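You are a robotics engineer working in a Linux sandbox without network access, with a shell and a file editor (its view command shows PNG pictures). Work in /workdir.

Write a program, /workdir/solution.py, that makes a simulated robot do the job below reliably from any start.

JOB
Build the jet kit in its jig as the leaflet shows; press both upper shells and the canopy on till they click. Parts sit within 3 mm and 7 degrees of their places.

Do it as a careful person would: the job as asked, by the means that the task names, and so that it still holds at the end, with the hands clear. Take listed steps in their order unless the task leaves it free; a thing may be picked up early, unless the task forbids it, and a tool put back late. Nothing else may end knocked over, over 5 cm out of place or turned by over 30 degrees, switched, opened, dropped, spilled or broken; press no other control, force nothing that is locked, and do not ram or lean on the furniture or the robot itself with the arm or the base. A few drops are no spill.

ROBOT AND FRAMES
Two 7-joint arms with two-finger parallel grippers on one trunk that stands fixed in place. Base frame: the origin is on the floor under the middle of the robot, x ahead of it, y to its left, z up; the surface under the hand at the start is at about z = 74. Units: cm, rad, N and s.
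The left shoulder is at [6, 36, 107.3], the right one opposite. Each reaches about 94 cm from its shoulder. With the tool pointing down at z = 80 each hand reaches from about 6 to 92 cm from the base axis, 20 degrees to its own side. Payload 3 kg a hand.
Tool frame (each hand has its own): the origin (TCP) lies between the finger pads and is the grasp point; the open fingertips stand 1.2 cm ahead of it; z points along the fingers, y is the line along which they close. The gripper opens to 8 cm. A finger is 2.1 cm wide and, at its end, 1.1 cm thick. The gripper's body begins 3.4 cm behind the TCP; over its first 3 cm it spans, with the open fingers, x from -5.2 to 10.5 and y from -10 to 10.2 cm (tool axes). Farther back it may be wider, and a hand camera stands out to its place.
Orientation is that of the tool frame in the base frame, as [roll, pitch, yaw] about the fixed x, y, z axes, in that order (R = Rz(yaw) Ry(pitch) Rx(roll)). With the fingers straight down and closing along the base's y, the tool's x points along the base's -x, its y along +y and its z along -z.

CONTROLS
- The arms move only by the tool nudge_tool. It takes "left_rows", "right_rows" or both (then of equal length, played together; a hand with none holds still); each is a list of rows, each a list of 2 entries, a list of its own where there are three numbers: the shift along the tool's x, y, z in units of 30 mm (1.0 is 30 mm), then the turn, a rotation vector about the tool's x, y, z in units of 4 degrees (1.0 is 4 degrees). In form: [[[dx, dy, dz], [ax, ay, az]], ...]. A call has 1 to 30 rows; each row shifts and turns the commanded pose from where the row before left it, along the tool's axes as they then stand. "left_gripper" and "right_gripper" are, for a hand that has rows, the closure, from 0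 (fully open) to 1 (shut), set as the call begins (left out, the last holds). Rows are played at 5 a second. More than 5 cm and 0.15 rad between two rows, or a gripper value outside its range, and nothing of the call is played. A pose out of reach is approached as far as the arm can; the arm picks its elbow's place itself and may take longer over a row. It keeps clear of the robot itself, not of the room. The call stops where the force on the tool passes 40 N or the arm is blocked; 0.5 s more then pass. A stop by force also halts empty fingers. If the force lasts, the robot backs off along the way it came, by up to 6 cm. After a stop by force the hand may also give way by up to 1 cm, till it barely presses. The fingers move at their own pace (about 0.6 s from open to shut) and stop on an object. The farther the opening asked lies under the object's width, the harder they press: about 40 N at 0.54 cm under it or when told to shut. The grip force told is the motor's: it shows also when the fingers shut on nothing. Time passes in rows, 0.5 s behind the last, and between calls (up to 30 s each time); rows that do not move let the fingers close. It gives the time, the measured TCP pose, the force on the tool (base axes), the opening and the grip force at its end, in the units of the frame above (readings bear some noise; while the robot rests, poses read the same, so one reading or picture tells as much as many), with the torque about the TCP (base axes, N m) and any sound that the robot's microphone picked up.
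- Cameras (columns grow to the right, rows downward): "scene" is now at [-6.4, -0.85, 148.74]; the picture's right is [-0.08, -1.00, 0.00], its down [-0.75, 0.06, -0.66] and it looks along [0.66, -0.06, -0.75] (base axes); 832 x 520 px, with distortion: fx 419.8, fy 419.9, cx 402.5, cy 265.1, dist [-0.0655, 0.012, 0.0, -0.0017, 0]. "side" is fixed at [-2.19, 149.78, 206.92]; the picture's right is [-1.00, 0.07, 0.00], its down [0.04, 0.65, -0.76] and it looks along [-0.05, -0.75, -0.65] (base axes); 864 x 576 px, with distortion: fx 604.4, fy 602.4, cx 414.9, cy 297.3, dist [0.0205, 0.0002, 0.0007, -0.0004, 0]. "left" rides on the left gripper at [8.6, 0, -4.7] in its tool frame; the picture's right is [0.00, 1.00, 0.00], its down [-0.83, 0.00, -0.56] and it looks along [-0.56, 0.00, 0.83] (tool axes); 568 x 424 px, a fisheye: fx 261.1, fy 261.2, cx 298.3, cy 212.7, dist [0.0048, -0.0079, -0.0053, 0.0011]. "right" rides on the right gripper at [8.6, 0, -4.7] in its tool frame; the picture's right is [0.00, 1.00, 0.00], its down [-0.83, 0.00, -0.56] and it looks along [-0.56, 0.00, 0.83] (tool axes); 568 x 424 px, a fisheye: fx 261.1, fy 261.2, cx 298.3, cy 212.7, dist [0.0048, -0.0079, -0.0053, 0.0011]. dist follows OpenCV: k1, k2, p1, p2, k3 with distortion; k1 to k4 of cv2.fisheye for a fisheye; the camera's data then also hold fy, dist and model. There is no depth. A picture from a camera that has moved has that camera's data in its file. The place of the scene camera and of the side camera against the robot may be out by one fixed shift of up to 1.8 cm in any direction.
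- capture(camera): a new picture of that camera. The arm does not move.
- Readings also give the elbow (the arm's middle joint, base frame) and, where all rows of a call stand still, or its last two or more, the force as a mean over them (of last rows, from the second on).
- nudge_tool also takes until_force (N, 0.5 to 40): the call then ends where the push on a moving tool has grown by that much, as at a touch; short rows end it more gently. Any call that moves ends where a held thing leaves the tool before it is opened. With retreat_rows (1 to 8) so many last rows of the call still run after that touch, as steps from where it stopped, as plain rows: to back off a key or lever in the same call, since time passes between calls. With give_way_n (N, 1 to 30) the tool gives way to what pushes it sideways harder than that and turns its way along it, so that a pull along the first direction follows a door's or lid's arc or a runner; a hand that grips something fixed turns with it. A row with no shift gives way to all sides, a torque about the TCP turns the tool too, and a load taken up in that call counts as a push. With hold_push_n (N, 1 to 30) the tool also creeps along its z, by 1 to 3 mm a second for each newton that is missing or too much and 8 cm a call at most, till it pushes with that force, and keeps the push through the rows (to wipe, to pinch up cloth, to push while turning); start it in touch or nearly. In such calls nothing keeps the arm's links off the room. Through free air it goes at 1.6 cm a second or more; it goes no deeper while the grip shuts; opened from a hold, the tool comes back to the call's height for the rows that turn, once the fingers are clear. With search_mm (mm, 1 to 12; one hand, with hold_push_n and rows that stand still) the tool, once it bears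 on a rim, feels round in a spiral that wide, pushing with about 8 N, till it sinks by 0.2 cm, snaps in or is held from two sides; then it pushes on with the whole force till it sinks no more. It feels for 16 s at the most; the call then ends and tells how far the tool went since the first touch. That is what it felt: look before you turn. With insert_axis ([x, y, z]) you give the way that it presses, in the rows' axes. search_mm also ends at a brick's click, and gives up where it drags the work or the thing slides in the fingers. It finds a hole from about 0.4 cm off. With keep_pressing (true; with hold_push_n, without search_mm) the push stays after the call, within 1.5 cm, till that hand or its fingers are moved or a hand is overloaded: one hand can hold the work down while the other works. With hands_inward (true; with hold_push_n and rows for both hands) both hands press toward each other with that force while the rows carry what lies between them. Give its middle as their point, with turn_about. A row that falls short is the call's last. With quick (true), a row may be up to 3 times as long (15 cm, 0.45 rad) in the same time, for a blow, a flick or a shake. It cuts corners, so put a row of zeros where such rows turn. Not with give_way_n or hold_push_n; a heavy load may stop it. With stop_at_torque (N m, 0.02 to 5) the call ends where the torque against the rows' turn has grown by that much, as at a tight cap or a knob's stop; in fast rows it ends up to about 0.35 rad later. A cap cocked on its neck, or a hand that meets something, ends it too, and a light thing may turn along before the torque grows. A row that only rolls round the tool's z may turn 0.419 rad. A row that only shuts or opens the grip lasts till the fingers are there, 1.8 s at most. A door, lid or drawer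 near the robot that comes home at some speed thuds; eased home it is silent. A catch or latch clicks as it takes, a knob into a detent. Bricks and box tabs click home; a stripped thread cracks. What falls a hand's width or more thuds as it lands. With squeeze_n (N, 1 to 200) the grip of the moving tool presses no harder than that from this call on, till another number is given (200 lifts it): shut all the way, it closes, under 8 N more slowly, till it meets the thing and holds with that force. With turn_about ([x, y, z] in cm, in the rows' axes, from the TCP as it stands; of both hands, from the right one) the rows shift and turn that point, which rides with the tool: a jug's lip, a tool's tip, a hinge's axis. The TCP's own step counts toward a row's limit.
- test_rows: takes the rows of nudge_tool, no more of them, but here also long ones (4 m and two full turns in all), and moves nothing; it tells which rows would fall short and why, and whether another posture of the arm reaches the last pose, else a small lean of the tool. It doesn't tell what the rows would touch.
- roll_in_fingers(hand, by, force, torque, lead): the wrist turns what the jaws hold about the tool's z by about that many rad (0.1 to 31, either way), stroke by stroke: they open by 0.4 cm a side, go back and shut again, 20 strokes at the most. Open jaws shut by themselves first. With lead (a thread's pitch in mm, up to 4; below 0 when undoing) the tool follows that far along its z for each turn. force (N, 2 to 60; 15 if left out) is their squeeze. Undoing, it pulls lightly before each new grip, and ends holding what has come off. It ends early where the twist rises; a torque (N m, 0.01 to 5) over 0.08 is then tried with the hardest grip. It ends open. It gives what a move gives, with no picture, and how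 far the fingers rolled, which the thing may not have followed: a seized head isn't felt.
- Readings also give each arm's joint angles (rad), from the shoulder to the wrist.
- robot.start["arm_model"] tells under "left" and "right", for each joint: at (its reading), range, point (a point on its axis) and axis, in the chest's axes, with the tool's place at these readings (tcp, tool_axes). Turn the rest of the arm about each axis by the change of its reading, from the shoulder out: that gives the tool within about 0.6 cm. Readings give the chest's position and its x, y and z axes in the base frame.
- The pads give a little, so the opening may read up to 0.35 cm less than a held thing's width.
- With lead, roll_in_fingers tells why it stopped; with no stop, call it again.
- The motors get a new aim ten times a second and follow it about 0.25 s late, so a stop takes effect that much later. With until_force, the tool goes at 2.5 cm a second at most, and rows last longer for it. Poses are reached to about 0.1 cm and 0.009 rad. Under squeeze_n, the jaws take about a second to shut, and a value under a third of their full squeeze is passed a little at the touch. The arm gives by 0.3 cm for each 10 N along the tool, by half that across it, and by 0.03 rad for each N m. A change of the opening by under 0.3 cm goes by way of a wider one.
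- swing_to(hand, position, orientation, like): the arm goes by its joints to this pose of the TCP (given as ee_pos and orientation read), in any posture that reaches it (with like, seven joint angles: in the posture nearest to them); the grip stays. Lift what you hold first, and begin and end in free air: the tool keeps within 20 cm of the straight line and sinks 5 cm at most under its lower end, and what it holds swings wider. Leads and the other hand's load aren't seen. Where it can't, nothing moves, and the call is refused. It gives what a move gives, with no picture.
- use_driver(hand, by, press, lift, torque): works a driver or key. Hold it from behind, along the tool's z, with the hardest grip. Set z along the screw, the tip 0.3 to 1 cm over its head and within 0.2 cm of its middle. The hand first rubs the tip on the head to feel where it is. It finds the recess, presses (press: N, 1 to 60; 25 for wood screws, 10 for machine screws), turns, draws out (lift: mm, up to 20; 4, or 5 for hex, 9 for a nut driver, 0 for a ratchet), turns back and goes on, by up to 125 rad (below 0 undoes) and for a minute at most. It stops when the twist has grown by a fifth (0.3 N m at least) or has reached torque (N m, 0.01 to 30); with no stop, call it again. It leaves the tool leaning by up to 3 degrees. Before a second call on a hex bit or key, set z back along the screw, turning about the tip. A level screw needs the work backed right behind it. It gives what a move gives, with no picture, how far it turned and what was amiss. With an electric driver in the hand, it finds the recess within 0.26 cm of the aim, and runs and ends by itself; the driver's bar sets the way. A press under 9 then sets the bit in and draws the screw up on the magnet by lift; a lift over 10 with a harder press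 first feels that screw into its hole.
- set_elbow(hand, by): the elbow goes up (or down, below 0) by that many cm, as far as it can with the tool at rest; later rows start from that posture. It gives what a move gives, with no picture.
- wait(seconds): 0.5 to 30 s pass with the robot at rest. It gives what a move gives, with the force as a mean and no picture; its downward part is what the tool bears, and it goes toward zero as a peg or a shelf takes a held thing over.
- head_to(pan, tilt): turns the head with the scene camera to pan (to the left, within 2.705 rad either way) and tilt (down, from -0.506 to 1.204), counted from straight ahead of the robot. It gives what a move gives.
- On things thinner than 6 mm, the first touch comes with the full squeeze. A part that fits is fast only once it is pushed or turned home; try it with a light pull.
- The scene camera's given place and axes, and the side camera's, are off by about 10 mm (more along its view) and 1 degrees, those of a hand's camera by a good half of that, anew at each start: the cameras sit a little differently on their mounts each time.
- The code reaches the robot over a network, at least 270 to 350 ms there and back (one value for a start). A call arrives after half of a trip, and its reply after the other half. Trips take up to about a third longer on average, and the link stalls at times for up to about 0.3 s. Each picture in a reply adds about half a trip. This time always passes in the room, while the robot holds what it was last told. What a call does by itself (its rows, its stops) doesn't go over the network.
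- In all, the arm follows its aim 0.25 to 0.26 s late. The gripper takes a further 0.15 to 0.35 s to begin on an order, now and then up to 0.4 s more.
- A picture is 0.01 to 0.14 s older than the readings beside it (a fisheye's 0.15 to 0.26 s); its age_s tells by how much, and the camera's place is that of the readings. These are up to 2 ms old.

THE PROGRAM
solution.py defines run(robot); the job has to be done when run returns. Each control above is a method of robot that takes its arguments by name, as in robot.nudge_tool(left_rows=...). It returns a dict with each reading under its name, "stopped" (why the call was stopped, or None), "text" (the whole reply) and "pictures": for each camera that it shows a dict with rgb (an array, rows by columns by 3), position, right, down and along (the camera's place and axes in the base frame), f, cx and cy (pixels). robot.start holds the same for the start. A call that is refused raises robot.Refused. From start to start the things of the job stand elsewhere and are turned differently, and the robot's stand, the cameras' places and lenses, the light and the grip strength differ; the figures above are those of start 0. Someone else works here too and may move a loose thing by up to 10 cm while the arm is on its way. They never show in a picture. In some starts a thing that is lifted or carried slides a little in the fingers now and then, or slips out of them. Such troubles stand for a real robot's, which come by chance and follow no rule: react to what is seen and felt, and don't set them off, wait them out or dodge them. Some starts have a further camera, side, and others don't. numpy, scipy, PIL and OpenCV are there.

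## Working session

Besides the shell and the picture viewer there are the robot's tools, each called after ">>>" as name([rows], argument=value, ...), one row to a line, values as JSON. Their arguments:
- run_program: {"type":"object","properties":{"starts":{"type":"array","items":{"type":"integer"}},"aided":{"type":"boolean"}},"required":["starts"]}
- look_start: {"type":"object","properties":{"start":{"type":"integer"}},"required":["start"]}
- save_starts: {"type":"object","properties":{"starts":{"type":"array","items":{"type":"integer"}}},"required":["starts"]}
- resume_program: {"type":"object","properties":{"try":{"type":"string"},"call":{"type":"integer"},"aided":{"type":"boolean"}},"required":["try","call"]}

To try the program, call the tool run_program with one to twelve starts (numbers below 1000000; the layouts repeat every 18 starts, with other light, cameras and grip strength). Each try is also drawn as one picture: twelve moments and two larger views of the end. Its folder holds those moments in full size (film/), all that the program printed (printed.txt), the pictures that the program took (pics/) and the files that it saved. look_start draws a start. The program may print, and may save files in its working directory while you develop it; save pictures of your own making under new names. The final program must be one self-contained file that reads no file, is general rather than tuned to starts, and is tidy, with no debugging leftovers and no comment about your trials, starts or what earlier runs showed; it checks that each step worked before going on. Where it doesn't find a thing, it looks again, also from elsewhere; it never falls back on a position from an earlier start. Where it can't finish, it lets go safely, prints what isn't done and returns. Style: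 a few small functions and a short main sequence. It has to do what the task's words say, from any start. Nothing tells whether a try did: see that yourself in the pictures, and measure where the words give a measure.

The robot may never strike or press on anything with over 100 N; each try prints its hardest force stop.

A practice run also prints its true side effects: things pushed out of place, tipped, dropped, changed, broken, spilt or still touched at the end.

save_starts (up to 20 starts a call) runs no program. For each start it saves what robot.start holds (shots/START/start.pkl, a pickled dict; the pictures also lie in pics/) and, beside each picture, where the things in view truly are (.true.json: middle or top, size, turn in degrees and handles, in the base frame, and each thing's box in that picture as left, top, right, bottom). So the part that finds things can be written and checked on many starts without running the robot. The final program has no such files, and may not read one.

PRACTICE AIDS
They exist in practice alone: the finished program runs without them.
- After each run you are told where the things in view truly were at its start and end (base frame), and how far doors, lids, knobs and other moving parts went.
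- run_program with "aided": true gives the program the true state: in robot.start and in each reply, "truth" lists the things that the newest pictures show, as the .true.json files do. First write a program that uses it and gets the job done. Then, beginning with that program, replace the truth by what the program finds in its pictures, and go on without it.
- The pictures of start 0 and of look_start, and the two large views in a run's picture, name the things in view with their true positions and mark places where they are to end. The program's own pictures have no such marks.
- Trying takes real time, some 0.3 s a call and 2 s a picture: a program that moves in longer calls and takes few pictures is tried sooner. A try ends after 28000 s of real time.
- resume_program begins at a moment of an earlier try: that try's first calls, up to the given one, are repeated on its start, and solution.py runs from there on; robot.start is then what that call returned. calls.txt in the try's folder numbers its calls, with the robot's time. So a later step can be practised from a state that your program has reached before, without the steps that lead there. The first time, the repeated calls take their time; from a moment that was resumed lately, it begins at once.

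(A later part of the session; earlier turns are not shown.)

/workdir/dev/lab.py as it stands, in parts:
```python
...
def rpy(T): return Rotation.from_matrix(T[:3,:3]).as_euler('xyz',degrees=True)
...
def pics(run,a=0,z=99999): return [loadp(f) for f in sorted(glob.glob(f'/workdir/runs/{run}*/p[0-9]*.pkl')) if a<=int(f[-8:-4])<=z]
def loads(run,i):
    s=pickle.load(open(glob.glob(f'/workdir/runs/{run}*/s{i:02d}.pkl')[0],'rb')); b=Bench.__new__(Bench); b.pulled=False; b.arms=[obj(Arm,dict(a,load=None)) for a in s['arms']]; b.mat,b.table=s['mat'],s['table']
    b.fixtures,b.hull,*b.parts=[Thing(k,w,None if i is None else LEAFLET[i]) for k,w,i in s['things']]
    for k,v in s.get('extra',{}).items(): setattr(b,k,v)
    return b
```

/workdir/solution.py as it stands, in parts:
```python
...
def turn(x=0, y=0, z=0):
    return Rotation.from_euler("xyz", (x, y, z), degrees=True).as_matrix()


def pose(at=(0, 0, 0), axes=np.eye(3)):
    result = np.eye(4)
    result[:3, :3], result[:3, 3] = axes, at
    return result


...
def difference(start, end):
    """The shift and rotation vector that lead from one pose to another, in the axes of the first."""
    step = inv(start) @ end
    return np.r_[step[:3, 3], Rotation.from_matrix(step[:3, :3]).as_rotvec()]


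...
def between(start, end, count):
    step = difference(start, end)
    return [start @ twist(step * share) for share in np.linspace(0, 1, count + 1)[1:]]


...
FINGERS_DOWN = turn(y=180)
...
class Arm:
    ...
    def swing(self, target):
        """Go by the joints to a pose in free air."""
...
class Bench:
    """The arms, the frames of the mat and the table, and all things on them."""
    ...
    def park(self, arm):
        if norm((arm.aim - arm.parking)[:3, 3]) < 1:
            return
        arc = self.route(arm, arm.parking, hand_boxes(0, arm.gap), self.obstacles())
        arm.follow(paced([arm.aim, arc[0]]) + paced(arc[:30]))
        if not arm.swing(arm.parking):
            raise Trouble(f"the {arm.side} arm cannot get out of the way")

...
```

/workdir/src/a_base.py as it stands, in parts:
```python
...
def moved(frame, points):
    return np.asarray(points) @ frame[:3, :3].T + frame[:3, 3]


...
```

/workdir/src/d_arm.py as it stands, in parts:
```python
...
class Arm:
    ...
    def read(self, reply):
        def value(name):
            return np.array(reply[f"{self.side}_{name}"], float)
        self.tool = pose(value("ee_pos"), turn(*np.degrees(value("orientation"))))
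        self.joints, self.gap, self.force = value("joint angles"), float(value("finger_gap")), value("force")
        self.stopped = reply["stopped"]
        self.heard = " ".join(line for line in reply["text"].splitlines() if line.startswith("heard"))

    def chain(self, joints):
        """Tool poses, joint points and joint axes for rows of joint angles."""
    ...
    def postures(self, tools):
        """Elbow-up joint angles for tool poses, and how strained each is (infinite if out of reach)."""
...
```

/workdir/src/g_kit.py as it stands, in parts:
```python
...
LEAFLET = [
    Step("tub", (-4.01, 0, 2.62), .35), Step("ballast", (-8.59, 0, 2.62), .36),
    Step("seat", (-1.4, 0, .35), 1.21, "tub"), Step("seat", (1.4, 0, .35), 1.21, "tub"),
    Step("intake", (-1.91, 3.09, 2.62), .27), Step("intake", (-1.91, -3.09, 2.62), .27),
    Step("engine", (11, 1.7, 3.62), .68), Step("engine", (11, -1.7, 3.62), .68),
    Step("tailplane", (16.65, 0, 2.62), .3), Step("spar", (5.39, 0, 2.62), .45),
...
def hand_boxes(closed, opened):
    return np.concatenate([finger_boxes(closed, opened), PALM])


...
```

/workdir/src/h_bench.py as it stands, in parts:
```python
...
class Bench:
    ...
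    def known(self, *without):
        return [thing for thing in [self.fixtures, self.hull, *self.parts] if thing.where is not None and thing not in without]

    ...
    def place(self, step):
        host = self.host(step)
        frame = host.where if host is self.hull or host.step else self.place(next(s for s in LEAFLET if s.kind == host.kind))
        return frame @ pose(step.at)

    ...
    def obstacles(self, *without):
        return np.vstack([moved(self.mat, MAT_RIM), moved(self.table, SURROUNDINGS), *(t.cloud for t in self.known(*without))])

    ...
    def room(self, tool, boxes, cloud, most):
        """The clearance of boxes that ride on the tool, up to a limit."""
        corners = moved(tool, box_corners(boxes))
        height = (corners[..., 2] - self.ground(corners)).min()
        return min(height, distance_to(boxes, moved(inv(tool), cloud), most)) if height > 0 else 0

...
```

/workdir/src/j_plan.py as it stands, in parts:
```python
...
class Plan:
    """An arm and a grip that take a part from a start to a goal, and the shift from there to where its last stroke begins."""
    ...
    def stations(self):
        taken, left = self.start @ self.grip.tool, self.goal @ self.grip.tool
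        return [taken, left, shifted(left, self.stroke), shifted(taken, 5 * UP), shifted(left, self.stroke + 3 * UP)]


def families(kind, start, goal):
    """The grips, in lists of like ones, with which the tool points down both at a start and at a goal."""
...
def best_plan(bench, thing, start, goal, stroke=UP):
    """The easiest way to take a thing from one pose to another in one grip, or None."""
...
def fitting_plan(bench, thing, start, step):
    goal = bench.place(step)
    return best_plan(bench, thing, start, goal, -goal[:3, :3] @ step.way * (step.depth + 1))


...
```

```bash
cd /workdir && cat src/f_find.py; cat dev/lab.py
```

```text
# ---------------------------------------------------------------- finding parts

CELL = .25
LEVELS = np.arange(-1, 4.6, .5)


@cache
def rests(kind):
    """The ways a part can lie on a level surface, upright first."""
    shape = SHAPES[kind]
    hull, found = ConvexHull(shape.corners), [pose((0, 0, -shape.corners[:, 2].min()))]
    for face in hull.equations[np.argsort(-hull.equations[:, 3])]:
        axes = Rotation.align_vectors([-UP], [face[:3]])[0].as_matrix()
        points, centre = shape.corners @ axes.T, axes @ shape.centre
        feet = points[points[:, 2] < points[:, 2].min() + .08]
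        margin = -(ConvexHull(feet[:, :2], qhull_options="QJ").equations @ np.r_[centre[:2], 1]).max()
        alike = [rest[2, :3] @ same[:3, :3] @ axes[2] > .97 for rest in found for same in symmetries(kind)]
        if margin > .2 * (centre[2] - feet[0, 2]) and not any(alike) and (kind not in ROUND or abs(axes[2, 0]) > .9):
            found.append(pose((0, 0, -points[:, 2].min()), axes))
    return found


def leanings(kind):
    """The ways an upright part can lean on the edge of the mat."""
    shape, found = SHAPES[kind], []
    for axis, lever in zip(np.eye(3), np.ptp(shape.corners, axis=0)[1::-1] / 2):
        step = min(20, np.degrees(1.3 / lever))
        found += [rests(kind)[0] @ pose(shape.centre, turn(*axis * angle * side)) @ pose(-shape.centre)
                  for angle in np.arange(step, 28, step) for side in (-1, 1)]
    return found


def spread_out(items, count):
    return items[np.linspace(0, len(items) - 1, min(count, len(items))).astype(int)]


@cache
def templates(kind):
    return [(template(SHAPES[kind], rest), rest_is_level) for poses, rest_is_level in ((rests(kind), True), (leanings(kind), False))
            for rest in poses]


def template(shape, rest):
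    """What shows of a resting part from above: skin and its paints, edges and their ways, and the ground around."""
    eye, middle = moved(inv(rest), (0, 0, 40)), moved(rest, shape.centre) * (1, 1, 0)
    skin = np.flatnonzero(~hidden(shape.skin, eye, shape.triangles) & (np.abs(shape.normals @ rest[2, :3]) > .3))
    edges = np.flatnonzero(~hidden(shape.edges, eye, shape.triangles) & (np.abs(shape.along @ rest[2, :3]) < .7)
                           & (shape.outline(eye) | shape.sharp))
    skin, edges, span = spread_out(skin, 50), spread_out(edges, 60), np.arange(-12, 12, .2)
    around = lattice(span, span, [0]).reshape(-1, 3)
    distance = KDTree((moved(rest, shape.cloud) - middle) * (1, 1, 0)).query(around, distance_upper_bound=1)[0]
    along = shape.along[edges] @ rest[:3, :3].T
    return (moved(rest, shape.skin[skin]) - middle, shape.paints[skin], moved(rest, shape.edges[edges]) - middle,
            np.degrees(np.arctan2(along[:, 1], along[:, 0])), around[spread_out(np.flatnonzero(np.abs(distance - .7) < .1), 30)],
            shifted(rest, -middle))


class Sweep:
    """What a set of pictures shows on levels over a patch of the bench: paints, ways of edges and bare ground."""

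    def __init__(self, pictures, mat, corners, margin=11):
        corners = np.clip(corners, *TABLE_CORNERS)
        self.xs, self.ys = (np.arange(low - margin, high + margin, CELL) for low, high in corners.T)
        self.pictures, self.mat, self.spots = pictures, mat, lattice(self.xs, self.ys, [0])[:, :, 0]
        total = np.zeros((len(LEVELS), len(self.xs), len(self.ys), len(PAINTS) + 3), np.float32)
        for picture in pictures:
            self.add(total, picture)
        *paints, cosine, sine = np.moveaxis(total[..., :-1] / (total[..., -1:] + .01), -1, 0)
        ways = [np.cos(angle) * cosine + np.sin(angle) * sine for angle in np.arange(8, dtype=np.float32) * np.pi / 4]
        self.volume = np.float32([np.maximum(*paints[:2]), *paints[1:], *ways])
        self.edginess = cv2.blur(np.hypot(cosine, sine)[2:7].mean(0), (7, 7)) * within(corners, self.spots)

    def add(self, total, picture):
        eye = moved(inv(self.mat), picture.eye)
        near = tuple(slice(*np.searchsorted(axis, (at - 1.2 * eye[2], at + 1.2 * eye[2])))
                     for axis, at in zip((self.xs, self.ys), eye))
        spots, smooth = self.spots[near], cv2.GaussianBlur(picture.plain, (0, 0), 1).astype(np.float32)
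        if min(spots.shape[:2]) < 3:
            return
        weight = np.float32(1 + (norm(spots[..., :2] - eye[:2], axis=-1) / eye[2]) ** 2) ** -4
        odds = odds_table()[picture.tones(self.mat)]
        for level, z in zip(total, LEVELS):
            pixels = picture.project(moved(self.mat, spots + z * UP))
            view = picture.sample(smooth, pixels)
            across, along = np.gradient(view, axis=(0, 1)) / (view.mean(2, keepdims=True) + 25)
            edge = np.dstack([dot(along, along) - dot(across, across), -2 * dot(across, along)])
            edge /= np.hypot(edge[..., :1], edge[..., 1:]) + .08 ** 2
            layers = np.dstack([picture.sample(odds, pixels) / np.float32(255), edge, np.ones_like(weight)])
            level[near] += layers * (weight * picture.shows(pixels))[..., None]

    def index(self, channels, points):
        levels = np.clip(2 * (points[:, 2] - LEVELS[0]), 0, len(LEVELS) - 1)
        return np.c_[channels, levels, points[:, :2] / CELL].round().astype(int) @ self.volume.strides // self.volume.itemsize

    def likely_spots(self, shape, taken):
        """Spots where the middle of a shape may be."""
        paints = self.volume[np.bincount(shape.paints).argmax(), 1:7].mean(0)
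        promise = cv2.dilate(cv2.blur(paints, (5, 5)) + .2, np.ones((7, 7))) * np.minimum(self.edginess, .2)
        spots, promise = self.spots[promise > 0], promise[promise > 0]
        promise[KDTree(taken * (1, 1, 0)).query(spots, distance_upper_bound=1)[0] < .8] = 0
        return spots[np.argsort(-promise)[:min(7000, np.count_nonzero(promise))]]

    def matches(self, pattern, spots, base, yaws):
        """The best spots for a template on a level, at each yaw, with their scores."""
        skin, paints, edges, ways, around, rest = pattern
        points, flat = np.vstack([skin, around, edges]) + base * UP, self.volume.ravel()
        weights = np.float32(np.concatenate([np.full(len(p), w / len(p)) for p, w in ((skin, 1.5), (around, .8), (edges, 2))]))
        starts = self.index(0 * spots[:, 0], spots - self.spots[0, 0] + LEVELS[0] * UP)[:, None]
        for yaw in yaws if len(spots) else ():
            channels = np.r_[paints, 0 * around[:, 0], len(PAINTS) + ((ways + yaw) / 22.5).round() % 8]
            offsets = self.index(channels, points @ turn(z=yaw).T)
            some = np.argsort(-flat[starts + offsets[::5]] @ weights[::5])[:300]
            scores = flat[starts[some] + offsets] @ weights
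            for _ in range(3):
                best = scores.argmax()
                yield scores[best], pose(spots[some[best]] + base * UP, turn(z=yaw)) @ rest
                scores[norm(spots[some] - spots[some[best]], axis=1) < 2.5] = -9

    def proposals(self, kind, taken):
        """For the few best sites away from taken points, the best upright and other poses (in the mat's frame) of a part."""
        shape, found, sites = SHAPES[kind], [], []
        spots, yaws = self.likely_spots(shape, taken), np.arange(0, 360, 360 / (int(14 * shape.radius) + 6))
        on_mat, on_table = within(MAT_CORNERS, spots, -.5), ~within(MAT_CORNERS, spots, .5)
        at_edge = within(MAT_CORNERS, spots, -shape.radius) & ~within(MAT_CORNERS, spots, 1)
        for count, (pattern, level) in enumerate(templates(kind)):
            for allowed, base in ((on_mat, 0), (on_table, -MAT_THICKNESS)) if level else ((at_edge, -MAT_THICKNESS / 2),):
                found += [(score, count == 0, where) for score, where in self.matches(pattern, spots[allowed], base, yaws)]
        for _, upright, where in sorted(found, key=lambda entry: -entry[0]):
            centre = moved(where, shape.centre)
            site = next((site for site in sites if norm((site[0] - centre)[:2]) < 2.5), None)
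            if site is None and len(sites) < 5:
                sites.append(site := (centre, [], []))
            like = site and site[1 + upright]
            if site and len(like) < 4 and all(apart(kind, where, other) > .2 * shape.radius + .5 for other in like):
                like.append(where)
        return [poses for _, *poses in sites]


def apart(kind, first, second):
    """How far the corners of a part lie apart, at most, between two poses."""
    corners = spread_out(SHAPES[kind].corners, 16)
    return min(norm(moved(first @ same, corners) - moved(second, corners), axis=1).max() for same in symmetries(kind))


def likeness(shape, where, pictures, mat, others=NOTHING):
    """How well the colours in the pictures agree with the paints of a shape."""
    chosen, agreed, total = spread_out(np.arange(len(shape.skin)), 400), 0, 1e-6
    for picture in pictures:
        seen = chosen[shape.in_sight(shape.skin[chosen], where, picture, others)]
        if len(seen):
            points = moved(where, shape.skin[seen])
            facing = np.abs(dot(unit(points - picture.eye), shape.normals[seen] @ where[:3, :3].T))
            columns, rows = picture.project(points).round().astype(int).T
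            odds = odds_table()[picture.tones(mat)[rows, columns], shape.paints[seen]]
            agreed, total = agreed + facing @ odds / 255, total + facing.sum()
    return agreed / total


@dataclass
class Match:
    where: np.ndarray
    quality: float


def nearest(pictures, point, count=4):
    showing = [picture for picture in pictures if picture.shows(picture.project(point[None]))[0]]
    return sorted(showing, key=lambda picture: norm(picture.eye - point))[:count]


def matched(kind, guess, pictures, mat, spread=(.5, .5, .4, 8, 8, 8), others=NOTHING):
    shape = SHAPES[kind]
    pictures = nearest(pictures, moved(guess, shape.centre))
    where, support = refine(shape, guess, pictures, spread, others=others)
    upright = where[2, 2] > .8 or kind in ROUND
    return Match(where, support * likeness(shape, where, pictures, mat, others) * (1 if upright else .85))


def best_of(matches):
    return max(matches, key=lambda match: match.quality, default=Match(np.eye(4), 0))


def exposure(shape, where, pictures, others):
    """The share of a shape's outside that other things leave in sight."""
    points = spread_out(shape.skin, 150)
    free, seen = (sum(shape.in_sight(points, where, picture, triangles).sum() for picture in pictures)
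                  for triangles in (NOTHING, others))
    return seen / max(free, 1)


def search(kind, sweep, taken, hiders):
    """The best match for a part in the pictures of a sweep; hiders gives the triangles of other things near a point."""
    def tried(guess):
        centre = moved(sweep.mat @ guess, SHAPES[kind].centre)
        pictures, others = nearest(sweep.pictures, centre), hiders(centre)
        match = matched(kind, sweep.mat @ guess, pictures, sweep.mat, others=others)
        return Match(match.where, match.quality * min(1, exposure(SHAPES[kind], match.where, pictures, others) / .7) ** 2)
    sites = [(best_of(tried(poses[0]) for poses in site if poses), site) for site in sweep.proposals(kind, taken)]
    return best_of(match for first, site in sorted(sites, key=lambda entry: -entry[0].quality)[:2]
                   for match in [first, *(tried(guess) for poses in site for guess in poses[1:])])
import sys,glob,pickle,time,json,os
sys.path.insert(0,'/workdir/dev')
for _f in sorted(glob.glob('/workdir/src/[a-y]_*.py')): exec(compile(open(_f).read(),_f,'exec'))
def note(*a): pass
from geo import show,grid,ruler,bright
np.set_printoptions(precision=2,suppress=True,linewidth=170)
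def obj(cls,d):
    o=cls.__new__(cls); o.__dict__.update(d); return o
def load(run):
    d=pickle.load(open(glob.glob(f'/workdir/runs/{run}*/log.pkl')[0],'rb')); d['arms']=A={a['side']:obj(Arm,a) for a in d['arms']}
    d['pics']=[obj(Picture,dict(p,arm=A[p['arm']])) for p in d['pics']]; d['scene']=obj(Picture,d['scene']); return d
def mosaic(pics,mat,x0,x1,y0,y1,res,z=0,pw=12):
    xs,ys=np.arange(x0,x1,1/res),np.arange(y0,y1,1/res); acc=0;W=1e-30
    for p in pics:
        v,s=p.plan_view(mat,xs,ys,z); e=moved(inv(mat),p.eye); w=s*(1+((xs[:,None]-e[0])**2+(ys-e[1])**2)/e[2]**2)**-pw
        acc=acc+v*w[...,None]; W=W+w
    return np.ascontiguousarray((acc/W[...,None]).astype(np.uint8).transpose(1,0,2)[::-1])
NAME={'nose ballast':'ballast','cockpit tub':'tub','ejection seat':'seat','air intake':'intake','spar carrier':'spar','tailplane':'tailplane'}
def crop(p,c,w,res,T=None,shape=None,others=None,gamma=.75):
    c=np.array(c,float); d=unit(c-p.eye); ex=unit(np.cross(p.camera[:3,1],d)); ey=np.cross(d,ex); F=pose(c,np.c_[ey,ex,-d]); g=(np.arange(int(w*res))+.5)/res-w/2
    im=np.ascontiguousarray(bright(cv2.remap(p.rgb,p.project(moved(F,lattice(g,g,[0])[:,:,0])),None,cv2.INTER_CUBIC),gamma))
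    if T is not None:
        X=moved(T,shape.visible_edges(T,p,NOTHING if others is None else others)[0])-p.eye; Y=X*(norm(c-p.eye)/(X@d))[:,None]
        for u,v in zip((Y@ex+w/2)*res-.5,(Y@ey+w/2)*res-.5):
            if 0<=u<len(im)-1 and 0<=v<len(im)-1: im[int(v):int(v)+2,int(u):int(u)+2]=(255,0,255)
    return im
def rpy(T): return Rotation.from_matrix(T[:3,:3]).as_euler('xyz',degrees=True)
def true_pose(t):
    s=SHAPES[NAME[t['name']]]; R=turn(z=t['yaw']); return pose(np.array(t['centre'])-R@((s.corners.min(0)+s.corners.max(0))/2),R)
def groups(d):
    G={}
    for p in d['pics']:
        if p.tag!='s': G.setdefault(id(p.tag),(p.tag,[]))[1].append(p)
    return list(G.values())
RUNS=(18,19,21,22,24,25,27,28,31,35)
def old(p):
    C=p.camera; return dict(rgb=p.rgb,position=C[:3,3],right=C[:3,0],down=C[:3,1],along=C[:3,2],f=p.focal[0],fy=p.focal[1],cx=p.centre[0],cy=p.centre[1],dist=p.dist,model='fisheye',gap=p.gap)
def multifit(build,par,inst,dof=(0,1,5),its=2,step=.15):
    """inst: [(T,pics)]; joint fit of the dimensions over all instances"""
    import mesh as M
    names=list(par); par=dict(par); inst=[[T,[old(p) for p in P]] for T,P in inst]; dof=list(dof); k=len(dof)
    for R in (4,3,2,2)[-its-1:]:
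        me=M.Mesh(build(**par),step); dP=[me.pts(np.vstack([v for v,f in build(**{**par,n:par[n]+.01})]))-me.P for n in names]; rows=[]
        for j,(T,L) in enumerate(inst):
            for p in L:
                i,sil=me.visible(moved(inv(T),p['position'])); X=moved(T,me.P[i]); ok=M.free(p,M.proj(p,X)); i=i[ok];X=X[ok]
                if len(i)<3: continue
                uv,n,g,d,G,sc=M.profiles(p,X,me.T[i]@T[:3,:3].T,R); gl=g@T[:3,:3]; J=np.zeros((len(i),len(names)+k*len(inst)))
                J[:,:len(names)]=np.stack([(gl*q[i]).sum(1)*100 for q in dP],1); J[:,len(names)+k*j:][:,:k]=np.c_[gl,np.cross(me.P[i],gl)][:,dof]
                rows.append((J,*M.peaks(G,d),np.minimum(sc*me.len[i]/3,1)))
        J,D,S,w=map(np.concatenate,zip(*rows)); x,H,sup=M.solve(J,D,S,w,np.eye(J.shape[1])*100,np.geomspace(R*.45,.6,8))
        for n,v in zip(names,x): par[n]+=v
        for j,it in enumerate(inst): e=np.zeros(6); e[dof]=x[len(names)+k*j:][:k]; it[0]=it[0]@twist(e)
    sd=np.sqrt(np.diag(inv(H+np.eye(len(H))))); print(len(inst),'sup %.2f'%sup,', '.join(f'{n}={par[n]:.2f}'+('?' if s>.015 else '') for n,s in zip(names,sd)))
    return par,[T for T,_ in inst]
LAID=[('engine',(11.17,-11,1.0)),('engine',(20.97,-11,1.0)),('nozzle',(27.84,-12.47,1.1)),('nozzle',(33.64,-12.47,1.1)),('fin',(41.28,-8.15,0)),('fin',(41.28,-12.95,0)),('starboard wing',(39.83,.5,1.74)),('port wing',(29.83,13,1.74)),('nose cone',(-15.5,-13.03,1.72)),('hull',(0,0,0))]
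def exact(d):
    m=d['mat']; return pose((round((m[0,3]-.5)/5)*5+.5,round(m[1,3]/5)*5,75),turn(z=-90))
def nearby(P,c,r=19): return [p for p in P if norm((p.eye-c)[:2])<r and p.shows(p.project(np.array([c])))[0]]
def hull_pose(d):
    P=[p for p in d['pics'] if p.tag=='s']; return exact(d)
def laid_cloud(): return np.vstack([moved(pose(a),SHAPES[k].cloud) for k,a in LAID]+[SHAPES['fixtures'].cloud])
def best_views(P,c,n=4):
    Q=[p for p in P if p.shows(p.project(np.array([c])))[0]]; return sorted(Q,key=lambda p:norm(p.eye-c))[:n]
class Fake:
    def __init__(s,n): s.start=pickle.load(open(f'/workdir/shots/{n%18}/start.pkl','rb'))
OFFS={0:(0,0),1:(10,10),2:(-5,-5),3:(-15,5),4:(-10,15),5:(-5,5),6:(0,10),7:(-10,0),8:(0,10),9:(10,0),10:(-20,10),11:(0,0),12:(-10,5),13:(-20,15),14:(10,10),15:(-15,5),16:(0,10),17:(10,0)}
def fake_bench(n,found):
    b=Bench(Fake(n)); dx,dy=OFFS[n%18]; b.mat=b.table=pose((65.5+dx,dy,75),turn(z=-90)); b.fixtures.where=b.hull.where=b.mat
    found=list(found)+[(k,b.mat@pose(a)) for k,A in CRADLES.items() for a in A if k!='hull' and k not in [f[0] for f in found]]
    for k,w in found: next(t for t in b.parts if t.kind==k and t.where is None).where=w
    return b
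def describe(b,p):
    a,g=p.stations()[:2]; f=lambda T:f'{np.degrees(np.arccos(-T[2,2])):.0f}'; cl=None
    return f"{p.arm.side[0]} w{p.grip.width:.1f} c{p.grip.cost:.1f} lean{f(a)}/{f(g)}"
def loadp(f):
    d=pickle.load(open(f,'rb')); s=d['state']; b=Bench.__new__(Bench); b.pulled=False; b.arms=[obj(Arm,dict(a,load=None)) for a in s['arms']]; b.mat,b.table=s['mat'],s['table']
    b.fixtures,b.hull,*b.parts=[Thing(k,w,None if i is None else LEAFLET[i]) for k,w,i in s['things']]
    for k,v in s.get('extra',{}).items(): setattr(b,k,v)
    a=next(a for a in b.arms if a.side==d['side']); a.load=None if d['load'] is None else b.parts[d['load']]
    p=obj(Picture,dict(d['pic'],arm=a)); p.bench=b; p.truth=d.get('truth'); p.n=int(f[-8:-4]); return p
def pics(run,a=0,z=99999): return [loadp(f) for f in sorted(glob.glob(f'/workdir/runs/{run}*/p[0-9]*.pkl')) if a<=int(f[-8:-4])<=z]
def loads(run,i):
    s=pickle.load(open(glob.glob(f'/workdir/runs/{run}*/s{i:02d}.pkl')[0],'rb')); b=Bench.__new__(Bench); b.pulled=False; b.arms=[obj(Arm,dict(a,load=None)) for a in s['arms']]; b.mat,b.table=s['mat'],s['table']
    b.fixtures,b.hull,*b.parts=[Thing(k,w,None if i is None else LEAFLET[i]) for k,w,i in s['things']]
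    for k,v in s.get('extra',{}).items(): setattr(b,k,v)
    return b
```

```bash
cd /workdir && sed -n 1,125p src/b_shapes.py
```

```text
# ---------------------------------------------------------------- shapes

def loft(rings, paint, capped=True):
    """A body through rings of points, as corners and painted faces; paint may differ from ring to ring."""
    rings = np.array(rings, float)
    count, size = rings.shape[:2]
    paints = [paint] * count if isinstance(paint, str) else paint
    faces = [([i * size + j, i * size + (j + 1) % size, (i + 1) * size + (j + 1) % size, (i + 1) * size + j], paints[i])
             for i in range(count - 1) for j in range(size)]
    if capped:
        faces += [(list(range(size)), paints[0]), (list(range((count - 1) * size, count * size)), paints[-1])]
    return rings.reshape(-1, 3), faces


def oblong(x, y, length, width, z):
    return [(x + a * length / 2, y + b * width / 2, z) for a, b in ((-1, -1), (1, -1), (1, 1), (-1, 1))]


def block(x, y, length, width, bottom, top, paint):
    return loft([oblong(x, y, length, width, z) for z in (bottom, top)], paint)


def pocket(x, y, outer, inner, bottom, top, paint, floor=None):
    return loft([oblong(x, y, *outer, bottom), oblong(x, y, *outer, top), oblong(x, y, *inner, top),
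                 oblong(x, y, *inner, floor or bottom)], paint, capped=False)


def plate(outline, half_width, paint):
    return loft([[(x, y, z) for x, z in outline] for y in (-half_width, half_width)], paint)


def turned(profile, paint, y=0, z=0):
    angles = np.arange(20) * np.pi / 10
    return loft([np.c_[np.full(20, x), y + r * np.cos(angles), z + r * np.sin(angles)] for x, r in profile], paint)


def arch(x, half_width, height, roundness, base=0, sweep=(0, 180), count=13):
    angles = np.radians(np.linspace(*sweep, count))
    return [(x, half_width * np.sign(c) * abs(c) ** roundness, base + height * abs(s) ** roundness)
            for c, s in zip(np.cos(angles), np.sin(angles))]


def aerofoil(lead, trail, half_thickness):
    return [(lead + u * (trail - lead), v * half_thickness)
            for u, v in ((0, 0), (.27, 1), (.65, 1), (1, 0), (.65, -1), (.27, -1))]


def mirrored(bodies):
    return [(corners * (1, -1, 1), faces) for corners, faces in bodies]


def both_sides(*bodies):
    return list(bodies) + mirrored(bodies)


def hidden(points, eye, triangles):
    """Which points have a triangle between them and the eye."""
    a, b, c = (triangles - eye).astype(np.float32).transpose(1, 0, 2)
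    rays, normal = (points - eye).astype(np.float32), np.cross(b - a, c - a)
    depth = dot(normal, a)
    covered = rays @ (normal * np.sign(depth)[:, None]).T * .996 > np.abs(depth)
    for start, end in ((a, b), (b, c), (c, a)):
        covered &= rays @ (np.cross(start, end - start) * np.sign(depth)[:, None]).T > 0
    return covered.any(1)


class Shape:
    """Bodies as triangles, as points along their edges and as painted points on their skin."""

    def __init__(self, bodies, spacing=.2):
        polygons = [(corners[face], paint) for corners, faces in bodies for face, paint in faces]
        self.triangles = np.array([(p[0], p[i], p[i + 1]) for p, _ in polygons for i in range(1, len(p) - 1)])
        self.corners = np.vstack([corners for corners, _ in bodies])
        self.sample_skin([paint for p, paint in polygons for _ in p[2:]], 1.5 * spacing)
        self.sample_edges(bodies, spacing)
        self.centre = self.skin.mean(0)
        self.radius = norm(self.corners - self.centre, axis=1).max()
        self.cloud = np.vstack([self.skin, self.edges[::2]])

    def sample_skin(self, paints, spacing):
        a, b, c = self.triangles.transpose(1, 0, 2)
        normals = np.cross(b - a, c - a)
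        area = np.cumsum(norm(normals, axis=1)) / 2
        which = np.searchsorted(area, np.arange(spacing ** 2 / 2, area[-1], spacing ** 2))
        shares = np.outer(np.arange(len(which)), (.7549, .5698)) % 1
        shares = np.where(shares.sum(1, keepdims=True) > 1, 1 - shares, shares)
        self.skin = a[which] + shares[:, :1] * (b - a)[which] + shares[:, 1:] * (c - a)[which]
        self.normals, self.paints = unit(normals[which]), np.array([PAINTS.index(paint) for paint in paints])[which]

    def sample_edges(self, bodies, spacing):
        rows = []
        for corners, faces in bodies:
            beside = {}
            for face, paint in faces:
                for ends in zip(face, face[1:] + face[:1]):
                    beside.setdefault(tuple(sorted(ends)), []).append((corners[face].mean(0), paint))
            for (i, j), sides in beside.items():
                length, along = norm(corners[j] - corners[i]), unit(corners[j] - corners[i])
                flanks = np.array([sides[0][0], sides[-1][0]]) - corners[i]
                flanks = unit(flanks - np.outer(flanks @ along, along))
                sharp = flanks[0] @ flanks[1] > -.8 or sides[0][1] != sides[-1][1]
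                count = max(1, round(length / spacing)) * (length > .06)
                rows += [(*(corners[i] + along * length * (k + .5) / count), *along, *flanks.ravel(), length / count, sharp)
                         for k in range(count)]
        self.edges, self.along, self.flank, self.other_flank, rest = np.split(np.array(rows), [3, 6, 9, 12], 1)
        self.lengths, self.sharp = rest[:, 0], rest[:, 1] > 0

    def outline(self, eye):
        """Which edge points lie on a contour as seen from the eye."""
        across = np.cross(self.edges - eye, self.along)
        return dot(across, self.flank) * dot(across, self.other_flank) > 0

    def in_sight(self, points, where, picture, others):
        """Which of its points a picture shows; others are triangles of things that may be in the way."""
        seen = picture.shows(picture.project(moved(where, points))) if len(points) else np.zeros(0, bool)
        eye, others = moved(inv(where), picture.eye), moved(inv(where), others)
        seen[seen] = ~hidden(points[seen], eye, np.concatenate([self.triangles, others]))
        return seen

    def visible_edges(self, where, picture, others):
        """Edge points in sight, about three pixels apart, with their directions and how surely each shows."""
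        eye = moved(inv(where), picture.eye)
        contour, offsets = self.outline(eye), self.edges - eye
```

```bash
cd /workdir && ./lg 024_start36 640 900 | head -30; ls runs/024_start36/s*.pkl; cat > /tmp/a1.py <<'E'
exec(open('/workdir/dev/lab.py').read())
b=loads('024_start36',11)
P=pics('024_start36',647,700)
print([p.n for p in P])
b=P[-1].bench
for t in b.known():
    print(t.kind, moved(inv(b.mat),t.where[:3,3]).round(1), rpy(inv(b.mat)@t.where).round(0), bool(t.step))
th=next(t for t in b.parts if t.kind=='rear shell'); st=LEAFLET[11]
print('self', best_plan(b,th,th.where,th.where))
print('fit at place', fitting_plan(b,th,b.place(st),st))
goal=b.place(st)
cloud=b.obstacles(th)
for begin,fam,lean in families(th.kind,th.where,goal):
    for g in fam[:3]:
        pl=Plan(b.arms[0],g,begin,goal,-goal[:3,:3]@st.way*(st.depth+1))
        s=pl.stations()
        if lean<.1: print(round(lean,2),g.tool[:3,3],g.width,[a.postures(s)[1].max().round(1) for a in b.arms],[round(b.room(T,hand_boxes(g.width,g.width+pl_),cloud,.6),2) for T,pl_ in ((s[1],0),(s[0],.7),(s[2],0),(s[1],.7))])
E
OMP_NUM_THREADS=1 python3 /tmp/a1.py
```

```text
647 sits tub q0.38 q0.38 [-0.01 0.07 -0.04|2.2 1.6 -0.0]
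647 sits ballast q0.42 q0.44 [0.01 0.12 0.04|2.9 -2.1 -1.0]
647 sits seat q0.36 q0.34 [0.16 0.02 0.12|0.8 -2.1 0.4]
647 sits seat q0.36 q0.30 [0.13 0.06 0.23|0.9 -3.8 -0.6]
647 sits intake q0.53 q0.52 [0.01 0.06 -0.05|0.6 -0.3 0.1]
647 sits intake q0.54 q0.54 [-0.06 0.01 -0.06|-1.9 0.2 0.1]
647 sits engine q0.40 q0.40 [-0.05 -0.01 -0.02|5.4 -0.3 0.4]
647 sits engine q0.36 q0.36 [0.04 0.14 -0.03|3.3 -0.7 -0.3]
647 sits tailplane q0.58 q0.58 [0.07 0.03 -0.01|-0.3 -0.4 0.1]
647 sits spar q0.55 q0.55 [-0.00 0.03 -0.03|0.1 -0.1 0.1]
647 --- 10 front shell
655 plan left w3.9 tcp[-1.5  0.   2.1] lean0/0 c1.1 from[-29.2 -14.5   0. ]
666 gap front shell -0.12 (-0.5 0.6 0.2) [-0.02 -0.00 -0.00|0.1 -0.3 0.1]
667 held front shell 0.55 0.75 [-0.03 0.01 0.06|0.4 -0.1 -0.0]
670 track front shell 226 q0.64 q0.64 [-0.00 0.01 -0.01|-0.1 0.0 0.1]
670 host [-0.01 0.08 0.00|0.0 0.0 -0.1]
673 touch front shell [0.00 -0.09 0.56|-0.0 -0.3 -0.1]  (-0.7 0.7 0.7)
674 rub [0.08 -0.05 0.05|0.0 -0.1 -0.0] heard: snap (-1.7 -0.1 4.8)
682 sits front shell q0.54 q0.54 [0.07 -0.01 0.04|0.0 0.2 0.1]
682 => OK front shell  cpu253 real1138
682 --- 11 rear shell
688 via None
The rear shell needs another try: no grip takes the part to its place.
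696 via None
The rear shell needs another try: no grip takes the part to its place.
706 via None
The rear shell needs another try: no grip takes the part to its place.
716 via None
The rear shell needs another try: no grip takes the part to its place.
726 via None
runs/024_start36/s00.pkl
runs/024_start36/s01.pkl
runs/024_start36/s02.pkl
runs/024_start36/s03.pkl
runs/024_start36/s04.pkl
runs/024_start36/s05.pkl
runs/024_start36/s06.pkl
runs/024_start36/s07.pkl
runs/024_start36/s08.pkl
runs/024_start36/s09.pkl
runs/024_start36/s10.pkl
runs/024_start36/s11.pkl
[647, 651, 653, 655, 667, 670, 678, 680, 682, 684, 686, 688, 692, 694, 696]
fixtures [ 0. -0. -0.] [ 0.  0. -0.] False
hull [-0. -0. -0.] [ 0.  0. -0.] False
tub [-4.   0.   2.6] [ 0.  1. -0.] True
ballast [-8.6  0.1  2.6] [ 1. -0. -0.] True
seat [-5.3  0.1  3. ] [ 1.  1. -0.] True
seat [-2.5  0.1  3. ] [ 1.  0. -1.] True
intake [-1.9 -3.   2.6] [ 0. -0.  0.] True
intake [-1.9  3.1  2.6] [-1. -0. -0.] True
engine [11.   1.7  3.6] [ 0. -0.  0.] True
engine [11.  -1.6  3.6] [ 0. -0. -1.] True
tailplane [16.7  0.   2.6] [-0. -0.  0.] True
spar [5.4 0.  2.6] [ 0. -0. -0.] True
front shell [-4.8 -0.   2.6] [ 0.  0. -0.] True
rear shell [-0.1 13.8 -0.4] [-8. -0.  0.] False
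fin [41.4 -8.3 -0.1] [ 0. -1.  1.] False
fin [ 41.5 -13.   -0.1] [ 1. -2.  1.] False
canopy [-38.6 -15.5  -1. ] [  2.  -0. -93.] False
nozzle [ 27.8 -12.5   1.1] [ 0.  0. -1.] False
nozzle [ 33.6 -12.5   1.2] [0. 2. 0.] False
nose cone [-15.5 -13.    1.6] [-0.  0. -0.] False
starboard wing [39.7  0.5  1.8] [-1. -2. -0.] False
port wing [29.7 13.   1.8] [ 0. -0.  0.] False
self None
fit at place Plan(arm=<__main__.Arm object at 0x7f958a76d470>, grip=Grip(tool=array([[-1. ,  0. ,  0. ,  6.8],
       [ 0. ,  1. ,  0. ,  0. ],
       [-0. ,  0. , -1. ,  4.3],
       [ 0. ,  0. ,  0. ,  1. ]]), width=np.float64(2.2538833233432247), cost=np.float64(0.7614583333333336)), start=array([[-0.  ,  1.  , -0.  , 65.55],
       [-1.  , -0.  , -0.  ,  0.37],
       [-0.  ,  0.  ,  1.  , 77.6 ],
       [ 0.  ,  0.  ,  0.  ,  1.  ]]), goal=array([[-0.  ,  1.  , -0.  , 65.55],
       [-1.  , -0.  , -0.  ,  0.37],
       [-0.  ,  0.  ,  1.  , 77.6 ],
       [ 0.  ,  0.  ,  0.  ,  1.  ]]), stroke=array([-0. , -0. ,  3.6]), cost=np.float64(0.7614586002183377))
0.04 [6.8 0.  4.3] 2.2538833233432247 [np.float64(inf), np.float64(inf)] [np.float64(0.6), np.float64(0.0), np.float64(0.6), np.float64(0.6)]
0.04 [7.3 0.  4.3] 2.223912112370565 [np.float64(inf), np.float64(inf)] [np.float64(0.6), np.float64(0.01), np.float64(0.6), np.float64(0.6)]
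0.04 [6.3 0.  4.3] 2.265546255976841 [np.float64(inf), np.float64(inf)] [np.float64(0.6), np.float64(0.0), np.float64(0.6), np.float64(0.6)]
0.04 [6.8 0.  4.3] 2.2538833233432247 [np.float64(inf), np.float64(inf)] [np.float64(0.6), np.float64(0.0), np.float64(0.6), np.float64(0.6)]
0.04 [7.3 0.  4.3] 2.223912112370565 [np.float64(inf), np.float64(inf)] [np.float64(0.6), np.float64(0.01), np.float64(0.6), np.float64(0.6)]
0.04 [6.3 0.  4.3] 2.265546255976841 [np.float64(inf), np.float64(inf)] [np.float64(0.6), np.float64(0.0), np.float64(0.6), np.float64(0.6)]
0.08 [6.92 0.   4.53] 2.2439181294281427 [np.float64(inf), np.float64(inf)] [np.float64(0.6), np.float64(0.03), np.float64(0.6), np.float64(0.6)]
0.08 [7.42 0.   4.47] 2.2239121123705647 [np.float64(inf), np.float64(inf)] [np.float64(0.6), np.float64(0.0), np.float64(0.6), np.float64(0.6)]
0.08 [5.9  0.   4.38] 2.276360319251189 [np.float64(inf), np.float64(inf)] [np.float64(0.6), np.float64(0.0), np.float64(0.6), np.float64(0.6)]
0.08 [6.92 0.   4.53] 2.2439181294281427 [np.float64(inf), np.float64(inf)] [np.float64(0.6), np.float64(0.03), np.float64(0.6), np.float64(0.6)]
0.08 [7.42 0.   4.47] 2.2239121123705647 [np.float64(inf), np.float64(inf)] [np.float64(0.6), np.float64(0.0), np.float64(0.6), np.float64(0.6)]
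0.08 [5.9  0.   4.38] 2.276360319251189 [np.float64(inf), np.float64(inf)] [np.float64(0.6), np.float64(0.0), np.float64(0.6), np.float64(0.6)]
0.08 [6.68 0.   4.53] 2.2538833233432243 [np.float64(inf), np.float64(inf)] [np.float64(0.6), np.float64(0.03), np.float64(0.6), np.float64(0.6)]
0.08 [6.18 0.   4.47] 2.2655462559768402 [np.float64(inf), np.float64(inf)] [np.float64(0.6), np.float64(0.0), np.float64(0.6), np.float64(0.6)]
0.08 [ 7.7  -0.    4.38] 2.166072181138977 [np.float64(inf), np.float64(inf)] [np.float64(0.6), np.float64(0.0), np.float64(0.6), np.float64(0.6)]
0.08 [6.68 0.   4.53] 2.2538833233432243 [np.float64(inf), np.float64(inf)] [np.float64(0.6), np.float64(0.03), np.float64(0.6), np.float64(0.6)]
0.08 [6.18 0.   4.47] 2.2655462559768402 [np.float64(inf), np.float64(inf)] [np.float64(0.6), np.float64(0.0), np.float64(0.6), np.float64(0.6)]
0.08 [ 7.7  -0.    4.38] 2.166072181138977 [np.float64(inf), np.float64(inf)] [np.float64(0.6), np.float64(0.0), np.float64(0.6), np.float64(0.6)]
```

```bash
cd /workdir && ./lg 024_start43 0 200 | head -20; cat > /tmp/a2.py <<'E'
exec(open('/workdir/dev/lab.py').read())
P=pics('024_start43',50,200)
for p in P[:9]:
    print(p.n,p.arm.side,p.tool[:3,3].round(1),rpy(p.tool).round(0),p.arm.joints.round(2))
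print(p.arm.model['range'], p.arm.shoulder)
for a in p.bench.arms: print(a.side,a.tool[:3,3],a.joints, a.chain(a.joints[None])[1][0].round(0).tolist())
E
OMP_NUM_THREADS=1 python3 /tmp/a2.py
```

```text
44 mat [55.48, -0.01, 75.0] [-0.04 -0.02 -0.02|0.0 -0.1 0.0] missing []
44 --- 0 tub
The tub needs another try: the right hand did not get through: None.
The tub needs another try: the right hand did not get through: None.
The tub needs another try: the right hand did not get through: None.
The tub needs another try: the right hand did not get through: None.
The tub needs another try: the right hand did not get through: None.
The tub needs another try: the right hand did not get through: None.
The tub needs another try: the right hand did not get through: None.
The tub needs another try: the right hand did not get through: None.
Stopped: the tub could not be fitted. Not fitted: tub, ballast, seat, seat, intake, intake, engine, engine, tailplane, spar, 
132 end pics35 cpu88 real306
57 right [36.2 34.1 81.8] [180.   0.  15.] [ 1.12  1.01  0.07  1.16 -0.08  0.97 -2.2 ]
59 right [28.9 36.2 81.7] [180.   0. -45.] [ 1.13  1.    0.19  1.2  -0.2   0.96 -1.  ]
68 right [36.  34.1 81.7] [-180.    0.   15.] [ 1.13  1.01  0.06  1.16 -0.06  0.97 -2.21]
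70 right [28.8 36.2 81.7] [180.   0. -45.] [ 1.13  1.    0.2   1.19 -0.21  0.97 -1.  ]
79 right [36.2 34.1 81.8] [180.   0.  15.] [ 1.14  1.01  0.03  1.16 -0.04  0.97 -2.22]
81 right [28.9 36.3 81.7] [180.   0. -45.] [ 1.14  1.    0.19  1.19 -0.2   0.97 -1.  ]
90 right [36.3 34.  81.8] [-180.    0.   15.] [ 1.13  1.    0.05  1.17 -0.05  0.97 -2.22]
92 right [28.9 36.2 81.7] [-180.    0.  -45.] [ 1.13  1.    0.2   1.2  -0.21  0.96 -1.  ]
101 right [36.1 34.1 81.7] [180.   0.  15.] [ 1.13  1.01  0.06  1.16 -0.06  0.98 -2.21]
[[-2.86  2.86]
 [-1.73  1.73]
 [-2.86  2.86]
 [ 0.1   3.04]
 [-2.86  2.86]
 [-0.58  3.12]
 [-3.65  2.08]] [  6.   -35.99 107.28]
left [ 41.98  36.01 137.28] [-0.01 -0.83  0.01  2.19  0.01  1.26 -0.01] [[6.0, 36.0, 107.0], [6.0, 36.0, 107.0], [-17.0, 36.0, 129.0], [-12.0, 36.0, 135.0], [24.0, 36.0, 151.0], [24.0, 36.0, 151.0], [37.0, 36.0, 146.0]]
right [36.06 34.1  81.67] [ 1.13  1.01  0.06  1.16 -0.06  0.98 -2.21] [[6.0, -36.0, 107.0], [6.0, -36.0, 107.0], [18.0, -12.0, 124.0], [19.0, -8.0, 117.0], [33.0, 26.0, 102.0], [33.0, 26.0, 102.0], [36.0, 34.0, 92.0]]
```

```bash
cd /workdir
cat > dev/x_reach.py <<'E'
def note(*a): pass
def run(robot):
    b=Bench(robot)
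    for a in b.arms: b.park(a)
    a=b.arms[1]
    b.mat=b.table=pose((55.5,0,75),turn(z=-90))
    def rows(path):
        return [[(s[:3] / 3).tolist(), (np.degrees(s[3:]) / 4).tolist()] for s in [difference(p, q) for p, q in zip([a.aim] + path, path)]]
    import time
    a.swing(pose((40,10,95),turn(z=0)@FINGERS_DOWN))
    for at,yaw,pitch in (((26,46,82),0,0),((26,46,82),-90,0),((24,36,82),-45,0),((20,20,82),0,0),((28,14,77),0,-50),((28,14,77),0,50),((28,14,77),90,50),((28,14,77),90,-50),((24,0,80),0,0),((24,0,80),180,0)):
        T=pose(at,turn(z=yaw)@turn(y=pitch)@FINGERS_DOWN)
        t=time.time()
        r=robot.test_rows(right_rows=rows([T]))
        print(at,yaw,pitch,a.postures([T])[1].round(1),round(time.time()-t,1),list(r.keys())[:8],r['text'][:500])
    T=pose((26,46,82),turn(z=-90)@FINGERS_DOWN)
    a.swing(pose((32,36,86),turn(z=-45)@FINGERS_DOWN))
    r=robot.nudge_tool(right_rows=rows(between(a.aim,T,10)))
    print(r['text'])
    robot.capture(camera='scene')
E
cat src/[a-z]_*.py dev/x_reach.py > solution.py
```

```text
(no output)
```

>>> run_program(starts=[43], aided=true)

```text
start 43: the program ran to its end; ended at 18 s after 18 calls; force stops 0; side effects: none; picture: runs/025_start43/film.png
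truly, at the start (base frame, cm): nose ballast middle [62.0, 3.2, 75.7], turned -10.0 degrees; cockpit tub middle [38.0, 35.9, 75.9], turned 25.0 degrees; ejection seat middle [66.5, 5.6, 76.5], turned 36.0 degrees; ejection seat middle [36.3, -21.4, 75.5], turned 117.0 degrees; air intake middle [46.2, 35.2, 76.1], turned 8.0 degrees; jet engine middle [44.5, -11.2, 76.0], turned -180.0 degrees; exhaust nozzle middle [43.0, -29.1, 76.1], turned 18.0 degrees; port kit wing middle [62.8, -31.0, 76.7], turned -90.0 degrees; tail fin middle [42.5, -41.9, 77.9], turned -90.0 degrees; air intake middle [36.7, 0.5, 75.1], turned 85.0 degrees; jet engine middle [44.5, -21.0, 76.0], turned -180.0 degrees; exhaust nozzle middle [43.0, -34.9, 76.1], turned 18.0 degrees; starboard kit wing middle [61.7, -41.0, 76.7], turned -90.0 degrees; tail fin middle [47.3, -41.9, 77.9], turned -90.0 degrees; spar carrier middle [62.7, 22.0, 76.2], turned -90.0 degrees; tailplane middle [61.7, 32.1, 75.9], turned -90.0 degrees
truly, at the end (base frame, cm): nose ballast middle [62.0, 3.2, 75.7], turned -10.0 degrees; cockpit tub middle [38.0, 35.9, 75.9], turned 25.0 degrees; ejection seat middle [66.5, 5.6, 76.5], turned 36.0 degrees; ejection seat middle [36.3, -21.4, 75.5], turned 117.0 degrees; air intake middle [46.2, 35.2, 76.1], turned 8.0 degrees; jet engine middle [44.5, -11.2, 76.0], turned -180.0 degrees; exhaust nozzle middle [43.0, -29.1, 76.1], turned 18.0 degrees; port kit wing middle [62.8, -31.0, 76.7], turned -90.0 degrees; tail fin middle [42.5, -41.9, 77.9], turned -90.0 degrees; air intake middle [36.7, 0.5, 75.1], turned 85.0 degrees; jet engine middle [44.5, -21.0, 76.0], turned -180.0 degrees; exhaust nozzle middle [43.0, -34.9, 76.1], turned 18.0 degrees; starboard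 kit wing middle [61.7, -41.0, 76.7], turned -90.0 degrees; tail fin middle [47.3, -41.9, 77.9], turned -90.0 degrees; spar carrier middle [62.7, 22.0, 76.2], turned -90.0 degrees; tailplane middle [61.7, 32.1, 75.9], turned -90.0 degrees
 hand would fall short', 'truth', 'pictures'] right hand would fall short: row 1 (row 1: the arm would meet the other arm; short by 15.5 cm and 0.593 rad; no clear posture reaches the last pose from here)
(24, 36, 82) -45 0 [inf] 0.3 ['stopped', 'text', 'right hand would fall short', 'truth', 'pictures'] right hand would fall short: row 1 (row 1: the arm would meet the other arm; short by 7.1 cm and 0.157 rad; no clear posture reaches the last pose from here; it does with the tool turned by [0.367, 0.367, 0.0] rad about the base axes)
(20, 20, 82) 0 0 [0.] 0.4 ['stopped', 'text', 'every row is in reach', 'truth', 'pictures'] every row is in reach
(28, 14, 77) 0 -50 [inf] 0.3 ['stopped', 'text', 'right hand would fall short', 'truth', 'pictures'] right hand would fall short: row 1 (row 1: the arm would meet the robot's body; short by 1.1 cm and 0.035 rad; no clear posture reaches the last pose from here; it does with the tool turned by [-0.122, 0.192, -0.14] rad about the base axes)
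(28, 14, 77) 0 50 [0.] 0.2 ['stopped', 'text', 'every row is in reach', 'truth', 'pictures'] every row is in reach
(28, 14, 77) 90 50 [0.] 0.2 ['stopped', 'text', 'every row is in reach', 'truth', 'pictures'] every row is in reach
(28, 14, 77) 90 -50 [inf] 0.3 ['stopped', 'text', 'every row is in reach', 'truth', 'pictures'] every row is in reach
(24, 0, 80) 0 0 [0.3] 0.2 ['stopped', 'text', 'every row is in reach', 'truth', 'pictures'] every row is in reach
(24, 0, 80) 180 0 [0.3] 0.2 ['stopped', 'text', 'every row is in reach', 'truth', 'pictures'] every row is in reach
time_s: 17.8
left_ee_pos: [41.98, 36.01, 137.29]
left_orientation: [-3.14, 0.527, 3.14]
left_force: [-0.7, 0.5, 0.1]
left_moment: [-0.01, 0.0, -0.02]
left_finger_gap: 7.99
left_grasp_force: 0.1
left_joint angles: [0.01, -0.834, -0.007, 2.194, -0.003, 1.255, 0.002]
left_elbow: [-11.87, 36.4, 134.67]
right_ee_pos: [31.19, 37.31, 85.43]
right_orientation: [3.14, 0.004, 2.258]
right_force: [-0.1, 0.4, 0.5]
right_moment: [0.03, 0.0, 0.02]
right_finger_gap: 8.0
right_grasp_force: 0.2
right_joint angles: [1.306, 1.005, -0.108, 1.07, 0.099, 1.072, 2.082]
right_elbow: [14.94, -6.24, 117.29]
right hand out of reach, approached as far as the arm can: row 2 (row 2: the arm would meet the other arm; short by 0.9 cm and 0.052 rad)
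right joints allow a turn about the tool's z of: [0.0, -6.109]
chest position: [-0.01, 0.01, 107.28]
chest axes: [[1.0, 0.0, 0.0], [0.0, 1.0, 0.0], [0.0, 0.0, 1.0]]
head pan, tilt: [-0.005, 0.895]
```

```bash
cd /workdir && head -3 runs/025_start43/printed.txt | cut -c1-400; python3 - <<'E'
from PIL import Image
import glob
print(sorted(glob.glob('runs/025_start43/film/*'))[-3:])
E
```

```text
(26, 46, 82) 0 0 [inf] 0.3 ['stopped', 'text', 'right hand would fall short', 'truth', 'pictures'] right hand would fall short: row 1 (row 1: the arm would meet the other arm; short by 6.8 cm and 0.0 rad; no clear posture reaches the last pose from here)
(26, 46, 82) -90 0 [inf] 0.3 ['stopped', 'text', 'right hand would fall short', 'truth', 'pictures'] right hand would fall short: row 1 (row 1: the arm would meet the other arm; short by 15.5 cm and 0.593 rad; no clear posture reaches the last pose from here)
(24, 36, 82) -45 0 [inf] 0.3 ['stopped', 'text', 'right hand would fall short', 'truth', 'pictures'] right hand would fall short: row 1 (row 1: the arm would meet the other arm; short by 7.1 cm and 0.157 rad; no clear posture reaches the last pose from here; it does with the tool turned by [0.367, 0.367, 0.0] rad about the base axes)
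['runs/025_start43/film/09_18s.png', 'runs/025_start43/film/10_18s.png', 'runs/025_start43/film/11_18s.png']
```

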